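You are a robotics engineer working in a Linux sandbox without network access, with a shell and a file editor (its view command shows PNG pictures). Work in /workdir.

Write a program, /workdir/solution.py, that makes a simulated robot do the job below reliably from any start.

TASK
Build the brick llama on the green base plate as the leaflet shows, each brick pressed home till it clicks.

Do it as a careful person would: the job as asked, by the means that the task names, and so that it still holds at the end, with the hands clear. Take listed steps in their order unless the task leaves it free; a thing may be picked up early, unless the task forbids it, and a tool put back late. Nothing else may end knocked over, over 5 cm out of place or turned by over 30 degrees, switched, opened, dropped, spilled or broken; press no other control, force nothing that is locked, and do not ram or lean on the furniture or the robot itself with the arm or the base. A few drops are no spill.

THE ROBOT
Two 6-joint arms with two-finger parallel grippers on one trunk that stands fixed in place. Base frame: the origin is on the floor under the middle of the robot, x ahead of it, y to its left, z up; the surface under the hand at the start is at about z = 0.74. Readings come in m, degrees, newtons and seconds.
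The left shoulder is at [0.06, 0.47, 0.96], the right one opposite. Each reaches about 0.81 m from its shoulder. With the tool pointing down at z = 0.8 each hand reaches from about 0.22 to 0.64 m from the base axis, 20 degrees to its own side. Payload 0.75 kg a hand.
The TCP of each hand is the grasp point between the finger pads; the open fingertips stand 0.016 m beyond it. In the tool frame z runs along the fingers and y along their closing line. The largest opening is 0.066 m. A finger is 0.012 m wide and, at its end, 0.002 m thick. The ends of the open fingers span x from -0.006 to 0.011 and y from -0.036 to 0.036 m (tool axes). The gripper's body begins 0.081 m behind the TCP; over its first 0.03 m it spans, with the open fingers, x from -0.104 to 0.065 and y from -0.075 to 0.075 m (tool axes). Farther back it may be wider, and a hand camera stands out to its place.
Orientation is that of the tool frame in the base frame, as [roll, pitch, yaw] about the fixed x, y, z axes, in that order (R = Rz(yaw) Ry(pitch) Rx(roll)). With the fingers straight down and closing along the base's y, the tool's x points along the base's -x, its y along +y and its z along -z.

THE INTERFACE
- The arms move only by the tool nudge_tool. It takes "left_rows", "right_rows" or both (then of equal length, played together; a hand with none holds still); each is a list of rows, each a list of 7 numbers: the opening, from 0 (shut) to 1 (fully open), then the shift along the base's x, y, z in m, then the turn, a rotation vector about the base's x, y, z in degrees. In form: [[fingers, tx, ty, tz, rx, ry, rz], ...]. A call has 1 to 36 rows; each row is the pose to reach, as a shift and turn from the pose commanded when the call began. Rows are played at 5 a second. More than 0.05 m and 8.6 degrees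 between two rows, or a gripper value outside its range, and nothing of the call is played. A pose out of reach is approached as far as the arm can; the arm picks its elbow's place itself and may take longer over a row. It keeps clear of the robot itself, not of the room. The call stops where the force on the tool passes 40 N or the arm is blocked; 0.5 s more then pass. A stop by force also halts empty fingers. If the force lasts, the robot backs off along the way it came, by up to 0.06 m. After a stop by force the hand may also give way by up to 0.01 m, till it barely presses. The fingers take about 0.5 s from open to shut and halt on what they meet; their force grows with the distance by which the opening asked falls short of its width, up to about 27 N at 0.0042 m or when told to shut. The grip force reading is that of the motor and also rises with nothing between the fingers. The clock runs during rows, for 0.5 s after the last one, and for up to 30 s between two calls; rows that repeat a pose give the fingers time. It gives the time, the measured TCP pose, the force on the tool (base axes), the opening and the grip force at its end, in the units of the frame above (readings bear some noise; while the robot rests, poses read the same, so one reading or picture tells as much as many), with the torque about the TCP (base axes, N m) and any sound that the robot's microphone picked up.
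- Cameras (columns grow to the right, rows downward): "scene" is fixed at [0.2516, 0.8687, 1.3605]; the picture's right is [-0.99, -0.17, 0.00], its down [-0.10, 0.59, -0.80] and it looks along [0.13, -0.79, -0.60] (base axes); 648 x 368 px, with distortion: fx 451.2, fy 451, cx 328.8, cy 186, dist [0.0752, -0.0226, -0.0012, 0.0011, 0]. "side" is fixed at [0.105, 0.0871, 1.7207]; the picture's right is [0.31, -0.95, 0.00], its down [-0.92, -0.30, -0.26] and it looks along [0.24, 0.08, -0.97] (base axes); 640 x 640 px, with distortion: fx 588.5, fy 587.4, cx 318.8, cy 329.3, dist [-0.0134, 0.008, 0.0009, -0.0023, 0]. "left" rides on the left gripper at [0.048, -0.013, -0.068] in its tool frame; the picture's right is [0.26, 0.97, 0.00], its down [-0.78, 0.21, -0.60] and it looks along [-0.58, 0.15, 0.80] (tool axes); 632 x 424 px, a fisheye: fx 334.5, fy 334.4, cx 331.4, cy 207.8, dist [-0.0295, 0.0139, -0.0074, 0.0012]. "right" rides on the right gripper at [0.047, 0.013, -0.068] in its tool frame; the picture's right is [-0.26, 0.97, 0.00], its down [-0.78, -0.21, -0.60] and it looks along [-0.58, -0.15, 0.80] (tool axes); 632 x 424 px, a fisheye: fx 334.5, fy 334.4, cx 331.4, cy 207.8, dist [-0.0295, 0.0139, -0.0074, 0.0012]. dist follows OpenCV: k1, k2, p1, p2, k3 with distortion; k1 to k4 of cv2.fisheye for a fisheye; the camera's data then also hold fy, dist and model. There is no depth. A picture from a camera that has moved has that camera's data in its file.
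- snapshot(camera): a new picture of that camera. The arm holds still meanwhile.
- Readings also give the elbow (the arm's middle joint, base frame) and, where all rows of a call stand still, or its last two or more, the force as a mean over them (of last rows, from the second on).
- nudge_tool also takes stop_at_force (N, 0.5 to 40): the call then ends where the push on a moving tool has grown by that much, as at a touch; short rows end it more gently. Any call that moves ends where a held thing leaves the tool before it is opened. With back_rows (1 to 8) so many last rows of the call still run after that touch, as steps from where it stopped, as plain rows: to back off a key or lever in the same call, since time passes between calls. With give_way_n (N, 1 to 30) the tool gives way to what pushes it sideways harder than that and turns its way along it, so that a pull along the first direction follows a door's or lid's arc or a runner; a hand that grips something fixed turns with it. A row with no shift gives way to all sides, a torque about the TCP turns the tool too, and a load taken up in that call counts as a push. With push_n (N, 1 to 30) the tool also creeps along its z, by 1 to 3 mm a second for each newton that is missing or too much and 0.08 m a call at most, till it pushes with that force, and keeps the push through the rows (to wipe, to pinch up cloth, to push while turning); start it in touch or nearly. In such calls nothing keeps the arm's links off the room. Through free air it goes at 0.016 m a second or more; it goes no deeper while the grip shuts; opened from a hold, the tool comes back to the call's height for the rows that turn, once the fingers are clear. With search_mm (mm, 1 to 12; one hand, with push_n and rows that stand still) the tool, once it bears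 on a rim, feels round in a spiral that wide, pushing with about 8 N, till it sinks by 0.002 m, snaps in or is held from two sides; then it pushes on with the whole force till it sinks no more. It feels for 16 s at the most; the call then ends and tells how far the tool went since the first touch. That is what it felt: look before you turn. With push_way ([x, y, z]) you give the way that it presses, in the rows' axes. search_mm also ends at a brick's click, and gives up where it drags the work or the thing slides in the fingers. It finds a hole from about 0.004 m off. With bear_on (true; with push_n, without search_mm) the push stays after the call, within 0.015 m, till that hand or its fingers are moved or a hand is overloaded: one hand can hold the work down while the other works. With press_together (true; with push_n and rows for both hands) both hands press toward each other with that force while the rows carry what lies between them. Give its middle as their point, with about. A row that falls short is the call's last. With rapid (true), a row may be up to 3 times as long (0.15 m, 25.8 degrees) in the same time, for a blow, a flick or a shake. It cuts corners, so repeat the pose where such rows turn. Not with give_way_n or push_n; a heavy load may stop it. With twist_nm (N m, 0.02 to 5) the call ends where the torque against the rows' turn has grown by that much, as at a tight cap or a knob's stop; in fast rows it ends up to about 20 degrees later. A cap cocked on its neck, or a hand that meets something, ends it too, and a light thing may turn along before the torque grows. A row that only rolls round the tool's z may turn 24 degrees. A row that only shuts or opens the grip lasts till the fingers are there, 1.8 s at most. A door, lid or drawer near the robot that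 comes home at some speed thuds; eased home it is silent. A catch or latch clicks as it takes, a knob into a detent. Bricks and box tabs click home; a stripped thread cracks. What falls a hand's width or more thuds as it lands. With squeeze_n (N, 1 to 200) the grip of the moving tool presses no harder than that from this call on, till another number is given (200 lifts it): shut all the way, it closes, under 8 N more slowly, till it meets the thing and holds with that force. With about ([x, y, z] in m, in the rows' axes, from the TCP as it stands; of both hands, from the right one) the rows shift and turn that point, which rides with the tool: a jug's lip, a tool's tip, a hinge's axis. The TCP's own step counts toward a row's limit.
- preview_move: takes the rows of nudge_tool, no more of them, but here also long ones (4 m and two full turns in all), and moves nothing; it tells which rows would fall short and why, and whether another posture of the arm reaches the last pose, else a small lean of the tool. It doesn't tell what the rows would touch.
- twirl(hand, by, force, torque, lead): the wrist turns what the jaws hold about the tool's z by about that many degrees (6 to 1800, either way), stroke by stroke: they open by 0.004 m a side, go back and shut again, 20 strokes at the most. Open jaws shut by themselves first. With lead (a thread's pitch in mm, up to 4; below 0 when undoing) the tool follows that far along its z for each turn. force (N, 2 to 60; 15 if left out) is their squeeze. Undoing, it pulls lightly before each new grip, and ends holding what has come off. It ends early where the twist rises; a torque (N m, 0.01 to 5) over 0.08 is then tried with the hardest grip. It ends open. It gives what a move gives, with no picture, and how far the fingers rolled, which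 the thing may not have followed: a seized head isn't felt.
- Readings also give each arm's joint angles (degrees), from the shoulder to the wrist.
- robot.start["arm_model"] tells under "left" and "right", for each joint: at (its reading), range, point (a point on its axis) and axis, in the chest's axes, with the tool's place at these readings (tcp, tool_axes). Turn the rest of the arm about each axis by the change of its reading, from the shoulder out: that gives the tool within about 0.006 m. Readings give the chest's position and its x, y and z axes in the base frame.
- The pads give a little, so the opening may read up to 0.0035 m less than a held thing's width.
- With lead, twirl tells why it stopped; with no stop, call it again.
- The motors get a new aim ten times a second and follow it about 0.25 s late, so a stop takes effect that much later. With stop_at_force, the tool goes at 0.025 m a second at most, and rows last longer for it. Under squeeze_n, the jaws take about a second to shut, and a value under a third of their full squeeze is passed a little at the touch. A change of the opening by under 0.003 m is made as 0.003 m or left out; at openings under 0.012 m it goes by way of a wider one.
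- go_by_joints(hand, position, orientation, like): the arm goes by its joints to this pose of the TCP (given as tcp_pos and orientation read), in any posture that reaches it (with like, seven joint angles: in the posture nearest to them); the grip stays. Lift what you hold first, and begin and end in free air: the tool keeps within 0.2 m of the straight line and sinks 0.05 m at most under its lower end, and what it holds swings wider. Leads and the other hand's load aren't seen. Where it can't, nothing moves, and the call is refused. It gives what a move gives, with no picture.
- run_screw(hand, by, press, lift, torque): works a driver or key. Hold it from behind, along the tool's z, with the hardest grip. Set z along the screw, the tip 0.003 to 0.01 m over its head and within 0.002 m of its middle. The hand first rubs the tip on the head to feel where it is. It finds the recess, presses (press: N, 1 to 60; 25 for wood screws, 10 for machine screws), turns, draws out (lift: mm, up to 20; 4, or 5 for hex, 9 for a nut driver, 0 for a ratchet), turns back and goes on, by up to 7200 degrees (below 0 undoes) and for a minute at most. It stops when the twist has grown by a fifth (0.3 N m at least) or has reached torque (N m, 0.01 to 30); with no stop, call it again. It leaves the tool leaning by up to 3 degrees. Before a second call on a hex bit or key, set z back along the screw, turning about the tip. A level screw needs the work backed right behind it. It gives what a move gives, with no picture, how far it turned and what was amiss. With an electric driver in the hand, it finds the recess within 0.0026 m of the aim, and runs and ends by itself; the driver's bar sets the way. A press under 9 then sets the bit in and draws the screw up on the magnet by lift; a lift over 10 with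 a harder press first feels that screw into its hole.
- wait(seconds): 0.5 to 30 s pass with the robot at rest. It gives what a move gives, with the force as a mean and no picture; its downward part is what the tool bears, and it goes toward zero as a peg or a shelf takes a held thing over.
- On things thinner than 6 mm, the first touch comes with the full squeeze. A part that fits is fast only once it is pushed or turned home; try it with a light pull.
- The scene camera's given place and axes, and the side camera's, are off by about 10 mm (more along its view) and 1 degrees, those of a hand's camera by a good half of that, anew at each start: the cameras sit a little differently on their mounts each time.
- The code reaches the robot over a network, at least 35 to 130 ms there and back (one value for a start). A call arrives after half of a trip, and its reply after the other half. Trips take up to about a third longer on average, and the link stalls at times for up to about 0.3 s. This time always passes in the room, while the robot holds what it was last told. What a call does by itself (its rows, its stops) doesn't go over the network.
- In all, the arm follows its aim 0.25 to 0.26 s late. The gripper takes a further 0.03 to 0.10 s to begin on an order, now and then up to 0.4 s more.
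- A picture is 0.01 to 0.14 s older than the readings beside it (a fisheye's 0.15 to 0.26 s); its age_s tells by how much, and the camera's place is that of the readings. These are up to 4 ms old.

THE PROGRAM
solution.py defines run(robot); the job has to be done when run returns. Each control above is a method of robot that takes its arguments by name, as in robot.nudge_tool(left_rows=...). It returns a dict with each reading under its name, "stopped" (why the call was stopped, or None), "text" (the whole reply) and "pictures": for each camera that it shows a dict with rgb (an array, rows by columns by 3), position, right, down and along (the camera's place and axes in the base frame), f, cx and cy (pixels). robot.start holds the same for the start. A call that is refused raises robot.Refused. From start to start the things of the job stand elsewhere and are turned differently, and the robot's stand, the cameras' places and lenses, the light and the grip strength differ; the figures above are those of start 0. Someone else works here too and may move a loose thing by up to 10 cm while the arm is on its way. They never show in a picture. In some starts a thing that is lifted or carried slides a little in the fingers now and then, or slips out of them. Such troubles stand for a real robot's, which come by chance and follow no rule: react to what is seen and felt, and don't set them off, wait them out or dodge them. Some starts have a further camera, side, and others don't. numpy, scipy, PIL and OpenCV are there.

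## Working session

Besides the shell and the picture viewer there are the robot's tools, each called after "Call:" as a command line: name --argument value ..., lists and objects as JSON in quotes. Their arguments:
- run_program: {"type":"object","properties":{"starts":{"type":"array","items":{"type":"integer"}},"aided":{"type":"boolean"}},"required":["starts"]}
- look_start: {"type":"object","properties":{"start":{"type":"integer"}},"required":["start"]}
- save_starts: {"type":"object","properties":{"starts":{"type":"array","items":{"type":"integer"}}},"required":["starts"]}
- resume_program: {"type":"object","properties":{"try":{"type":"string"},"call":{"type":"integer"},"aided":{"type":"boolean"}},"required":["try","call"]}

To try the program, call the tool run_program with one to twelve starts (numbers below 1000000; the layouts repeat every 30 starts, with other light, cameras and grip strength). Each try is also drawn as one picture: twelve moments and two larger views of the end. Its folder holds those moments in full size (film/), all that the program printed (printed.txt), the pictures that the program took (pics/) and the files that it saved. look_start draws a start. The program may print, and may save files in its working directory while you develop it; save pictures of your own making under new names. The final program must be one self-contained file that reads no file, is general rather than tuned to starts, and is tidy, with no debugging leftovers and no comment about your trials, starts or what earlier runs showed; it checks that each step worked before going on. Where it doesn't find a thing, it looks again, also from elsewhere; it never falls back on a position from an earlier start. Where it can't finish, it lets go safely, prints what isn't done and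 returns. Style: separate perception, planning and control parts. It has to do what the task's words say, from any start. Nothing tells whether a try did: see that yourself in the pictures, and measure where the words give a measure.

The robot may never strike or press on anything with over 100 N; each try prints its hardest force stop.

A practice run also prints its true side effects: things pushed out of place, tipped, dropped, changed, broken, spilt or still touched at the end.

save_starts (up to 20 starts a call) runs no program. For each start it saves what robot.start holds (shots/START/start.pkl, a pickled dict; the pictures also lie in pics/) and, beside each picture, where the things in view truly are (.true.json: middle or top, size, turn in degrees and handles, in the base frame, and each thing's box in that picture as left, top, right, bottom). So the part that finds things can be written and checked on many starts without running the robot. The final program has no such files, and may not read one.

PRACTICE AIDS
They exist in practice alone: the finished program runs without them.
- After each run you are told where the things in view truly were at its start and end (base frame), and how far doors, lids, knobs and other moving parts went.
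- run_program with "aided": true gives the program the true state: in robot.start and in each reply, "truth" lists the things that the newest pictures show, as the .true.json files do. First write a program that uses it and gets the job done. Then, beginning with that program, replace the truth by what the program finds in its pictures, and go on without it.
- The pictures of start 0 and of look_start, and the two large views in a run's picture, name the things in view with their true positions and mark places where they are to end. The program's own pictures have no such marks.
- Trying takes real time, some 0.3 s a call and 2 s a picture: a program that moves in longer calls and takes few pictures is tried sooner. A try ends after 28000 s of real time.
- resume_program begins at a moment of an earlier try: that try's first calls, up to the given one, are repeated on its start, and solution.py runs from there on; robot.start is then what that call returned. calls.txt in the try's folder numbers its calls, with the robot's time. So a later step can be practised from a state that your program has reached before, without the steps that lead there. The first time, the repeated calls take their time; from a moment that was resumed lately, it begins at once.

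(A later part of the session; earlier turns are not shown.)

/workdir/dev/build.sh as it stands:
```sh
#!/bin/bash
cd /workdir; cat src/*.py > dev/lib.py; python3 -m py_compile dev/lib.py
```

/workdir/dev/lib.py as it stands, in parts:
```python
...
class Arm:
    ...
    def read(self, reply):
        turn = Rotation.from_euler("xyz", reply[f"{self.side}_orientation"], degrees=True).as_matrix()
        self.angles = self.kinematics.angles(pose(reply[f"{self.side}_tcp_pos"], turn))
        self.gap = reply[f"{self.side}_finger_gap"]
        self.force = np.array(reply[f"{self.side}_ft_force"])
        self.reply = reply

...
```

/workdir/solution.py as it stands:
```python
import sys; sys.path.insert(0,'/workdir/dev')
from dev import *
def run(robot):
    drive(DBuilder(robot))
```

```bash
cd /workdir && grep "^c[0-9]\|heard" runs/061_start184/notes.txt | cut -c1-110; sec(){ awk -v p="$2" '/^c[0-9]/{on=($0~p)} on' runs/$1/notes.txt | cut -c1-130; echo; }; sec 061_start184 "step 1[01] "; for d in runs/04[3-6]* runs/05[2-5]* runs/061*; do [ -f $d/notes.txt ] && python3 - $d <<'E'
import sys,re
t=open(sys.argv[1]+'/notes.txt').read();h=' '.join(re.findall(r"heard: ([^']*)",t))
n=h.count('click')-h.count('pop')
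if n!=14 and 'DONE 14' in t: print(sys.argv[1],h.count('click'),h.count('pop'))
E
done
```

```text
c32 t102 r761 right brown 2x2 stage lean -8 skew 0 [ 453. -176.] -> [380.  30.] head -90
c43 t166 r831 left brown 2x2 step 0 lean 8 skew 0 [380.  30.] -> [455.  32.] head -91
    t200 press ['heard: click']
c62 t206 r888 left PLATE step 0 lean 8 skew 0 [454.  33.] -> [438.  99.] head -120
c76 t239 r930 right brown 2x2 step 1 lean 16 skew 0 [ 578. -199.] -> [405.  43.] head 60
    t273 press ['heard: click']
c95 t279 r985 right white 2x2 step 2 lean 16 skew 0 [362. -93.] -> [405.  41.] head 60
    t307 press ['heard: click']
c113 t313 r1037 left white 2x2 step 3 lean 0 skew 0 [324.  10.] -> [437.  96.] head -30
    t348 press ['heard: click']
c132 t354 r1093 left white 2x6 step 4 lean 0 skew 0 [554. 170.] -> [420.  70.] head -120
    t379 press ['heard: click']
c150 t385 r1140 left red 2x2 step 5 lean 0 skew 0 [375. 257.] -> [420.  70.] head -30
    t413 press ['heard: click']
c168 t419 r1190 left white slope step 6 lean 0 skew 0 [327.  88.] -> [403.  42.] head -120
    t453 press ['heard: click']
c191 t459 r1255 right white 2x3 stage lean 8 skew 0 [ 525. -116.] -> [305.  60.] head 90
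c202 t490 r1291 left white 2x3 step 7 lean 0 skew 0 [305.  60.] -> [441. 104.] head -120
    t523 press ['heard: click']
c221 t529 r1344 right yellow round stage lean 8 skew 0 [ 288. -164.] -> [305.  60.] head 60
c232 t558 r1378 left yellow round step 8 lean 0 skew 0 [305.  60.] -> [421.  69.] head -30
    t591 press ['heard: click']
c251 t597 r1429 left pink 2x2 step 9 lean 8 skew 0 [282. -84.] -> [445. 110.] head -30
c298 t666 r1550 right white 2x2 stage lean 24 skew 0 [550. -29.] -> [320.  90.] head 60
c309 t696 r1585 left white 2x2 step 10 lean 8 skew 0 [320.  90.] -> [445. 110.] head -30
    t736 press ['heard: click']
c333 t742 r1655 right beige 2x3 stage lean -8 skew 0 [ 430. -109.] -> [305.  75.] head -90
c344 t772 r1688 left beige 2x3 step 11 lean 0 skew 0 [305.  75.] -> [449. 117.] head -120
    t808 press ['heard: click']
c365 t814 r1751 left brown 1x2 step 12 lean 0 skew 0 [396. 190.] -> [441. 102.] head -120
    t855 press ['heard: click']
c385 t861 r1812 left white slope step 13 lean 8 skew 0 [353. -40.] -> [454. 123.] head -120
    t889 press ['heard: click']
c309 t696 r1585 left white 2x2 step 10 lean 8 skew 0 [320.  90.] -> [445. 110.] head -30
  #78 -1.2 0.4 10.1 -0.1 -0.0 0.5 q60 pl 
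  #79 -0.9 -0.3 4.2 -0.4 -0.0 -0.1 q61 pl 
    press 18 [-2.2  4.3 17.9] gap 0.0304
  #80 -0.8 -0.4 4.2 -0.4 0.1 -0.1 q61 pl 
  #81 0.1 0.0 3.5 -0.3 0.0 -0.1 q62 pl 
    t736 press ['heard: click']
    press 18 [-1.1  2.6 13.2] gap 0.0304
  #82 0.1 0.2 0.2 0.2 0.2 -0.1 q60 pl 
c344 t772 r1688 left beige 2x3 step 11 lean 0 skew 0 [305.  75.] -> [449. 117.] head -120
  #87 0.4 0.4 8.8 0.4 0.4 0.1 q70 pl 
  #88 0.5 -0.9 4.5 0.0 0.4 -0.1 q70 pl 
  #89 0.7 -0.1 3.5 -0.1 0.2 -0.0 q70 pl 
    t808 press ['heard: click']
    press 18 [ 1.9  0.2 16. ] gap 0.0304
  #90 0.8 0.0 0.0 0.4 0.1 -0.1 q69 pl 

runs/061_start184 13 0
```

```bash
cd /workdir
sed -n '/^def model_parts/,/^def spread/p' dev/lib.py; cat src/e_calibrate.py
```

```text
def model_parts(steps):
    """The plate and the bricks of these steps, as shapes with their poses on the plate."""
    return [(PLATE.shape, np.eye(4))] + [(step.kind.shape, step.place) for step in steps]


def model_outline(steps):
    return Outline.joined([shape.outline.moved(place) for shape, place in model_parts(steps)])


# A finger in the tool frame, in mm, with y counted outward from its gripping face.
FINGER_EDGES = [((8.4, 0.4, 16), (-0.3, 0.3, 16), (0, -1, 0)),
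                ((-0.3, 0.3, 16), (-13.6, 4.0, -20), (-1, -1, 0)),
                ((9.5, 2.5, 16), (16.5, 18.5, -20), (1, 1, 1))]
FINGER_SECTIONS = [(16, (-0.5, 9.5), (0, 2.5)), (-20, (-14, 17), (2.5, 18.5)), (-72, (-35, 34), (0, 43))]
FULL_GAP = 66 * MM
FINGERTIP = np.array([4.0, 0.0, 16.0]) * MM
# The rest of the hand as boxes, in mm: finger rail, brackets, camera and wrist.
HAND_BOXES = [((-40, 40), (-76, 76), (-130, -76)), ((-104, 65), (-32, 32), (-140, -81)),
              ((32, 66), (-28, 28), (-81, -58)), ((-40, 40), (-40, 40), (-240, -140))]


def at_finger(points_mm, gap, sign):
    return (np.asarray(points_mm, float) * MM + [0, gap / 2, 0]) * [1, sign, 1]


def finger_outline(gap):
    """The edges of both fingers in the tool frame; like a hole, a finger is darker than what is around it."""
    lines = [Outline.line(*at_finger([a, b], gap, sign), HOLE, np.multiply(out, [1, sign, 1]), 2 * MM)
             for sign in (-1, 1) for a, b, out in FINGER_EDGES]
    return Outline.joined(lines)


def finger_solids(gap):
    sections = [grid(xs, ys, [z]) for z, xs, ys in FINGER_SECTIONS]
    return [hull_planes(at_finger(np.r_[a, b], gap, sign))
            for sign in (-1, 1) for a, b in zip(sections, sections[1:])]


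def box_skin(ranges, spacing):
    """Points on the surface of a box that is given by its ranges along x, y and z."""
    points = grid(*[np.linspace(low, high, int((high - low) / spacing) + 2) for low, high in ranges])
    return points[(np.isclose(points, points.min(0)) | np.isclose(points, points.max(0))).any(1)]


@lru_cache
def hand_points(gap):
    """Points on the hand in the tool frame, each with the room that it is to keep around it."""
    heights, xs, ys = (np.array(column)[::-1] for column in zip(*FINGER_SECTIONS))
    finger = np.concatenate([grid(*[np.linspace(*[np.interp(z, heights, span[:, end]) for end in (0, 1)], count)
                                    for span, count in ((xs, 3), (ys, 2))], [z])
                             for z in (16, 12, 8, 4, 0, -6, -12, -20, -32, -45, -58, -72)])
    fingers = np.concatenate([at_finger(finger, gap, sign) for sign in (-1, 1)])
    body = np.concatenate([box_skin(box, 24) for box in HAND_BOXES]) * MM
    points = np.r_[fingers, body]
    return points, np.interp(-points[:, 2], [0, 60 * MM], [0, 6 * MM])


# =============================================================================
# Perception
# =============================================================================

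# ----- Pictures and edge fitting -----

def sample(image, pixels):
    """The image's values at fractional pixels; zero outside it."""
    flat = pixels.reshape(-1, 2).astype(np.float32)
    padded = np.r_[flat, np.zeros((1024 - len(flat) % 1024, 2), np.float32)].reshape(-1, 1024, 2)
    values = cv2.remap(image, padded, None, cv2.INTER_LINEAR, borderMode=cv2.BORDER_CONSTANT)
    return values.reshape(-1, *image.shape[2:])[:len(flat)].reshape(pixels.shape[:-1] + image.shape[2:])


def hidden(points, eye, planes, margin=-0.3 * MM):
    """Which points a convex solid, grown by the margin, hides from the eye."""
    here = points @ planes[:, :3].T + planes[:, 3] - margin
    there = planes[:, :3] @ eye + planes[:, 3] - margin
    with np.errstate(divide="ignore", invalid="ignore"):
        crossing = here / (here - there)
    enters = np.where(here > 0, np.where(there < 0, crossing, 2), 0).max(1)
    leaves = np.where((here <= 0) & (there > 0), crossing, 1).min(1)
    return enters < leaves


def facing(outline, eye):
    """The part of an outline that its own thing does not hide from the eye; a rim seen edge-on is a plain edge."""
    sight = unit(eye - outline.points)
    outward, axial = ((v * sight).sum(1) for v in (outline.outward, np.cross(outline.outward, outline.tangents)))
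    edge_on = (outline.kinds == RIM) & (abs(axial) < 0.3)
    clear = np.select([outline.kinds == FOOT, outline.kinds == HOLE, outline.kinds == LIMB, edge_on],
                      [outward > 0.25, abs(axial) > 0.25, abs(outward) < 0.09, outward > 0], True)
    for planes in outline.solids:
        clear[clear] = ~hidden(outline.points[clear], eye, planes)
    return replace(outline, kinds=np.where(edge_on, EDGE, outline.kinds)).only(clear)


def camera_pose(data):
    return pose(data["position"], rotvec(np.array([data["right"], data["down"], data["along"]]).T))


# Colours as red, blue and brightness against the play board's, in the terms of hue_of: plain, in shade and in glare.
PALETTE = {"board": [(0, 0, 0)], "black": [(0.23, -0.20, -0.45)], "teal": [(-0.40, -0.20, 0)],
           "green": [(-0.66, -0.73, -0.10)], "red": [(1.30, -0.21, -0.32)],
           "white": [(0.23, -0.22, 0.06), (0.21, -0.20, -0.12)], "beige": [(0.33, -0.47, 0), (0.30, -0.43, -0.16)],
           "pink": [(0.70, 0.02, -0.04), (0.80, -0.02, -0.20)], "yellow": [(0.57, -1.35, -0.05), (0.50, -0.85, -0.08)],
           "brown": [(0.54, -0.41, -0.27), (0.37, -0.22, -0.38), (0.40, -0.24, -0.16)]}
COLOUR_NAMES = np.array([name for name, hues in PALETTE.items() for _ in hues])
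COLOUR_HUES = np.concatenate(list(PALETTE.values()))


def hue_of(rgb):
    red, green, blue = np.moveaxis(np.log(np.asarray(rgb, float) + 8), -1, 0)
    return np.stack([red - green, blue - green, 0.3 * green], -1)


def board_hue(data):
    """The hue of the blue play board, which tells the camera's colour cast."""
    hues = hue_of(np.asarray(data["rgb"])[::4, ::4]).reshape(-1, 3)
    hue = np.array([-0.28, 0.2, 1.42])
    for width in (0.2, 0.12):
        alike = hues[norm(hues - hue) < width]
        hue = np.median(alike, 0) if len(alike) > 200 else hue
    return hue


class Picture:
    """A picture of a hand's fisheye camera, taken from a pose, with the solids that are in the way."""

    def __init__(self, data, eye, blockers=(), cast=None):
        self.focal = np.array([data["f"], data["fy"]])
        self.centre = np.array([data["cx"], data["cy"]])
        self.distortion = np.r_[np.array(data["dist"])[::-1], 1]
        self.image = cv2.GaussianBlur(np.asarray(data["rgb"], np.float32), (0, 0), 0.7)
        self.size = np.array(self.image.shape[1::-1])
        self.eye = eye
        self.blockers = list(blockers)
        self.cast = board_hue(data) if cast is None else cast

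    def behind(self, solids):
        """The same picture with more in the way."""
        other = copy.copy(self)
        other.blockers = self.blockers + list(solids)
        return other

    def colours(self, rgb):
        return COLOUR_NAMES[norm((hue_of(rgb) - self.cast)[..., None, :] - COLOUR_HUES).argmin(-1)]

    def colours_at(self, points):
        return self.colours(sample(self.image, self.project(points)))

    def project(self, points):
        local = (points - self.eye[:3, 3]) @ self.eye[:3, :3]
        radius = np.hypot(local[..., 0], local[..., 1]) + 1e-12
        angle = np.minimum(np.arctan2(radius, local[..., 2]), 1.4)
        scale = angle * np.polyval(self.distortion, angle * angle) / radius
        return local[..., :2] * scale[..., None] * self.focal + self.centre

    def shows(self, points, margin=1 * MM):
        """Which points are in the frame and not behind a blocker."""
        pixels = self.project(points)
        clear = ((pixels > 4) & (pixels < self.size - 5)).all(-1)
        for planes in self.blockers:
            clear[clear] = ~hidden(points[clear], self.eye[:3, 3], planes, margin)
        return clear

    def visible(self, outline, place):
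        """The part of an outline that can be seen when its thing is at that place."""
        seen = facing(outline, apply(inv(place), self.eye[:3, 3]))
        return seen.only(self.shows(apply(place, seen.points)))

    def across(self, outline, place):
        """The pixels of an outline and the directions across its edges there, pointing outward."""
        pixels = self.project(apply(place, outline.points))
        along = unit(self.project(apply(place, outline.points + 1e-4 * outline.tangents)) - pixels)
        out = self.project(apply(place, outline.points + 1e-4 * outline.outward)) - pixels
        normals = along[..., ::-1] * [-1, 1]
        return pixels, normals * np.where((out * normals).sum(-1) < 0, -1, 1)[..., None]

    def find_edges(self, pixels, normals, kinds, reach):
        """How far along each normal the picture's nearest strong edge lies, and its clearness from 0 to 1."""
        steps = np.arange(-reach - 1, reach + 1.01, 0.5)
        line = pixels[:, None] + steps[None, :, None] * normals[:, None]
        aside = (normals[:, ::-1] * [-1, 1])[:, None]
        profile = sum(sample(self.image, line + k * aside) for k in (-1, 0, 1)) / 3
        profile /= profile.mean((1, 2), keepdims=True) + 20
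        strength = edge_strength(profile[:, 2:] - profile[:, :-2], kinds[:, None])
        steps = steps[2:-2]
        before, here, after = strength[:, :-2], strength[:, 1:-1], strength[:, 2:]
        peaks = np.where((here >= before) & (here > after), np.maximum(here, 0), 0)
        best = np.arange(len(pixels)), np.argmax(peaks * np.exp(-(steps / reach) ** 2), 1)
        curve = np.minimum(before[best] - 2 * here[best] + after[best], -1e-6)
        offsets = steps[best[1]] + np.clip(0.25 * (before[best] - after[best]) / curve, -0.5, 0.5)
        return offsets, clearness(peaks[best])


def edge_strength(change, kinds):
    """A hole is darker than what is around it and a stud's rim is brighter; other edges may be either."""
    brighter = change.mean(-1)
    return np.where(kinds == HOLE, brighter, np.where(kinds == RIM, -brighter, np.sqrt((change ** 2).mean(-1))))


def clearness(strength):
    strength = np.maximum(strength, 0)
    return strength ** 2 / (strength ** 2 + 0.04 ** 2)


# How much each sort of edge counts, and how well an outline agrees with a picture by mere chance.
EDGE_TRUST = np.array([1.0, 1.0, 0.6, 0.3, 1.0])
CHANCE = 0.3


@dataclass
class Fit:
    """Where an outline fits, how sure that is, and how well each of its visible points agrees."""

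    place: np.ndarray
    information: np.ndarray
    seen: Outline
    agreement: np.ndarray

    def quality(self, which=slice(None)):
        trust = EDGE_TRUST[self.seen.kinds[which]]
        return float(trust @ self.agreement[which] / (trust.sum() + 3))

    def evidence(self):
        return float(EDGE_TRUST[self.seen.kinds] @ (self.agreement - CHANCE))


def spread(shift, height, tilt, turn):


# ----- Calibration -----

class Eye:
    """Where an arm's tool and camera truly are, given the angles that its motors read.

    Its errors are the six joints' offsets, then the shift and turn of the camera on its mount.
    """

    def __init__(self, kinematics, mount):
        self.kinematics = kinematics
        self.mount = mount
        self.errors = np.zeros(12)

    @property
    def offsets(self):
        return self.errors[:6]

    def tool(self, angles):
        return self.kinematics.tool(angles + self.offsets)

    def camera(self, angles):
        return self.tool(angles) @ self.mount @ pose(self.errors[6:9], self.errors[9:])


@dataclass(eq=False)
class Shot:
    """A picture with the arm's readings, and the things found in it."""

    eye: Eye
    angles: np.ndarray
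    picture: Picture
    things: list = field(default_factory=list)

    def correct(self):
        """Moves the picture and its things to where the eye's present errors put them."""
        change = self.eye.camera(self.angles) @ inv(self.picture.eye)
        self.picture.eye = change @ self.picture.eye
        self.picture.blockers = [planes @ inv(change) for planes in self.picture.blockers]
        for thing in self.things:
            thing.place = change @ thing.place


def landmarks_of(shots):
    """Groups the clear findings of the shots by thing, as lists of (number of the shot, thing, its place)."""
    findings = [(k, t) for k, shot in enumerate(shots) for t in shot.things if t.evidence > 15 and t.quality > 0.45]
    groups = []
    for k, thing in sorted(findings, key=lambda finding: -finding[1].evidence):
        options = []
        for group in groups:
            _, first, there = group[0]
            if first.kind == thing.kind and all(k != other for other, _, _ in group):
                place = thing.kind.shape.turned_like(thing.place, there)
                step = difference(there, place)
                options.append((norm(step[:2]) / (35 * MM) + abs(step[5]) / (25 * DEG), group, place))
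        misfit, group, place = min(options, key=lambda option: option[0], default=(2, None, None))
        if misfit < 1:
            group.append((k, thing, place))
        else:
            groups.append([(k, thing, thing.place)])
    return groups


def calibrate(shots):
    """Finds the joint and mount errors with which all shots show the same things, lying on the board."""
    eyes = list(dict.fromkeys(shot.eye for shot in shots))
    groups = landmarks_of(shots)
    if not groups:
        return
    sightings = [(k, n, thing.kind.shape.box[[0, 3, 5, 6]], place)
                 for n, group in enumerate(groups) for k, thing, place in group]
    which_shot, which_group, corners = (np.array([sighting[i] for sighting in sightings]) for i in range(3))
    rays = unit(np.array([apply(inv(shots[k].picture.eye) @ place, box) for k, _, box, place in sightings]))
    error_size = np.tile(np.repeat([2 * DEG, 0.7 * MM, 0.3 * DEG], [6, 3, 3]), len(eyes))
    count = len(error_size)

    def adopt(values):
        for eye, errors in zip(eyes, values[:count].reshape(-1, 12)):
            eye.errors = errors

    def misfit(values, width):
        adopt(values)
        marks = values[count:].reshape(-1, 6)
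        turns = Rotation.from_euler("xyz", marks[:, 3:]).as_matrix()
        points = corners @ turns[which_group].transpose(0, 2, 1) + marks[which_group, None, :3]
        cameras = np.array([inv(shot.eye.camera(shot.angles)) for shot in shots])
        seen = (unit(apply(cameras[which_shot], points)) - rays).reshape(len(rays), -1) / 0.002
        lying = (marks[:, 2:5] - [BOARD_Z, 0, 0]) / [0.4 * MM, 0.5 * DEG, 0.5 * DEG]
        softened = [part / np.sqrt(1 + (norm(part)[:, None] / width) ** 2) for part in (seen, lying)]
        return np.r_[softened[0].ravel(), softened[1].ravel(), values[:count] / error_size]

    values = np.r_[np.concatenate([eye.errors for eye in eyes]),
                   np.ravel([(*group[0][2][:2, 3], BOARD_Z, 0, 0, yaw_of(group[0][2])) for group in groups])]
    for width in (100, 15, 4):
        values = least_squares(misfit, values, x_scale=0.01, max_nfev=8, args=(width,)).x
    adopt(values)
    for shot in shots:
        shot.correct()
```

```bash
cd /workdir && grep "^c[0-9]\|look\|sweep" runs/061_start182/notes.txt | cut -c1-120 | head -32; sh dev/build.sh; cmp dev/lib.py dev/cand_061.py && cp dev/lib.py solution.py && python3 -c "import solution" && grep -n "open(\|pickle\|truth\|/workdir\|print(" solution.py
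```

```text
sweep c32 missing ['red 2x2'] True
  look #1 [ 320. -150.] missing ['red 2x2'] True
  look #2 [320.  20.] missing ['red 2x2'] True
  look #3 [320. 190.] missing ['red 2x2'] True
  look #4 [320. 360.] missing ['red 2x2'] True
  look #5 [ 490. -150.] missing ['red 2x2'] True
  look #6 [490.  20.] missing ['red 2x2'] True
  look #7 [490. 190.] missing ['red 2x2'] True
  look #8 [490. 360.] missing ['red 2x2'] True
c52 t236 r956 left white slope stage lean -8 skew 0 [401.  41.] -> [425.  15.] head 150
c63 t271 r1003 left pink 2x2 stage lean 0 skew 0 [286. 128.] -> [290. 195.] head 90
c65 t278 r1028 left red 2x2 stage lean 0 skew 0 [286. 128.] -> [290. 195.] head 0
c75 t313 r1066 right brown 2x2 step 0 lean 16 skew 0 [318. -75.] -> [499. -21.] head 59
c94 t351 r1121 left PLATE step 0 lean -24 skew 0 [500. -23.] -> [369. 138.] head -60
  look #19 [355. 130.] missing [] True
c97 t361 r1137 left yellow round stage lean -8 skew 0 [403.  90.] -> [575. 195.] head -180
c107 t392 r1177 left PLATE step 0 lean -24 skew 0 [500. -23.] -> [369. 138.] head -60
  look #22 [355. 130.] missing [] True
c129 t445 r1258 left brown 2x2 step 1 lean 0 skew 0 [297.  -2.] -> [316. 104.] head -59
c147 t476 r1306 left white 2x2 step 2 lean 0 skew 0 [348.  24.] -> [315. 105.] head -60
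c166 t510 r1356 left white 2x2 step 3 lean 16 skew 0 [582. 118.] -> [370. 137.] head -59
c184 t543 r1401 left white 2x6 step 4 lean 0 skew 0 [473. 225.] -> [342. 122.] head 31
c204 t578 r1454 left red 2x2 step 5 lean 0 skew 0 [290. 195.] -> [342. 121.] head -59
c224 t614 r1506 left white slope step 6 lean 0 skew 0 [474. 120.] -> [315. 106.] head 31
c244 t648 r1556 right white 2x3 stage lean 0 skew 0 [ 478. -153.] -> [305.   0.] head 90
c255 t678 r1595 left white 2x3 step 7 lean 0 skew 0 [305.   0.] -> [377. 142.] head 31
c276 t723 r1660 left yellow round step 8 lean 8 skew 0 [574. 195.] -> [343. 123.] head -59
c294 t756 r1706 left pink 2x2 step 9 lean 0 skew 0 [343. 234.] -> [384. 148.] head -59
c312 t789 r1753 right white 2x2 stage lean 0 skew 0 [ 381. -115.] -> [305.   0.] head -150
c323 t819 r1788 left white 2x2 step 10 lean 0 skew 0 [305.   0.] -> [384. 148.] head -59
c343 t862 r1840 left beige 2x3 step 11 lean 8 skew 0 [379. -56.] -> [391. 154.] head 31
c367 t902 r1911 left brown 1x2 step 12 lean 0 skew 0 [278. 271.] -> [377. 145.] head -60
2466:            print(f"The {scene.built.pop().kind} is not on the llama.")
2491:                print(f"Mishap: {mishap}.")
2514:    print("Not built: " + ", ".join(str(step.kind) for step in left) if left else "The llama is built.")
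```

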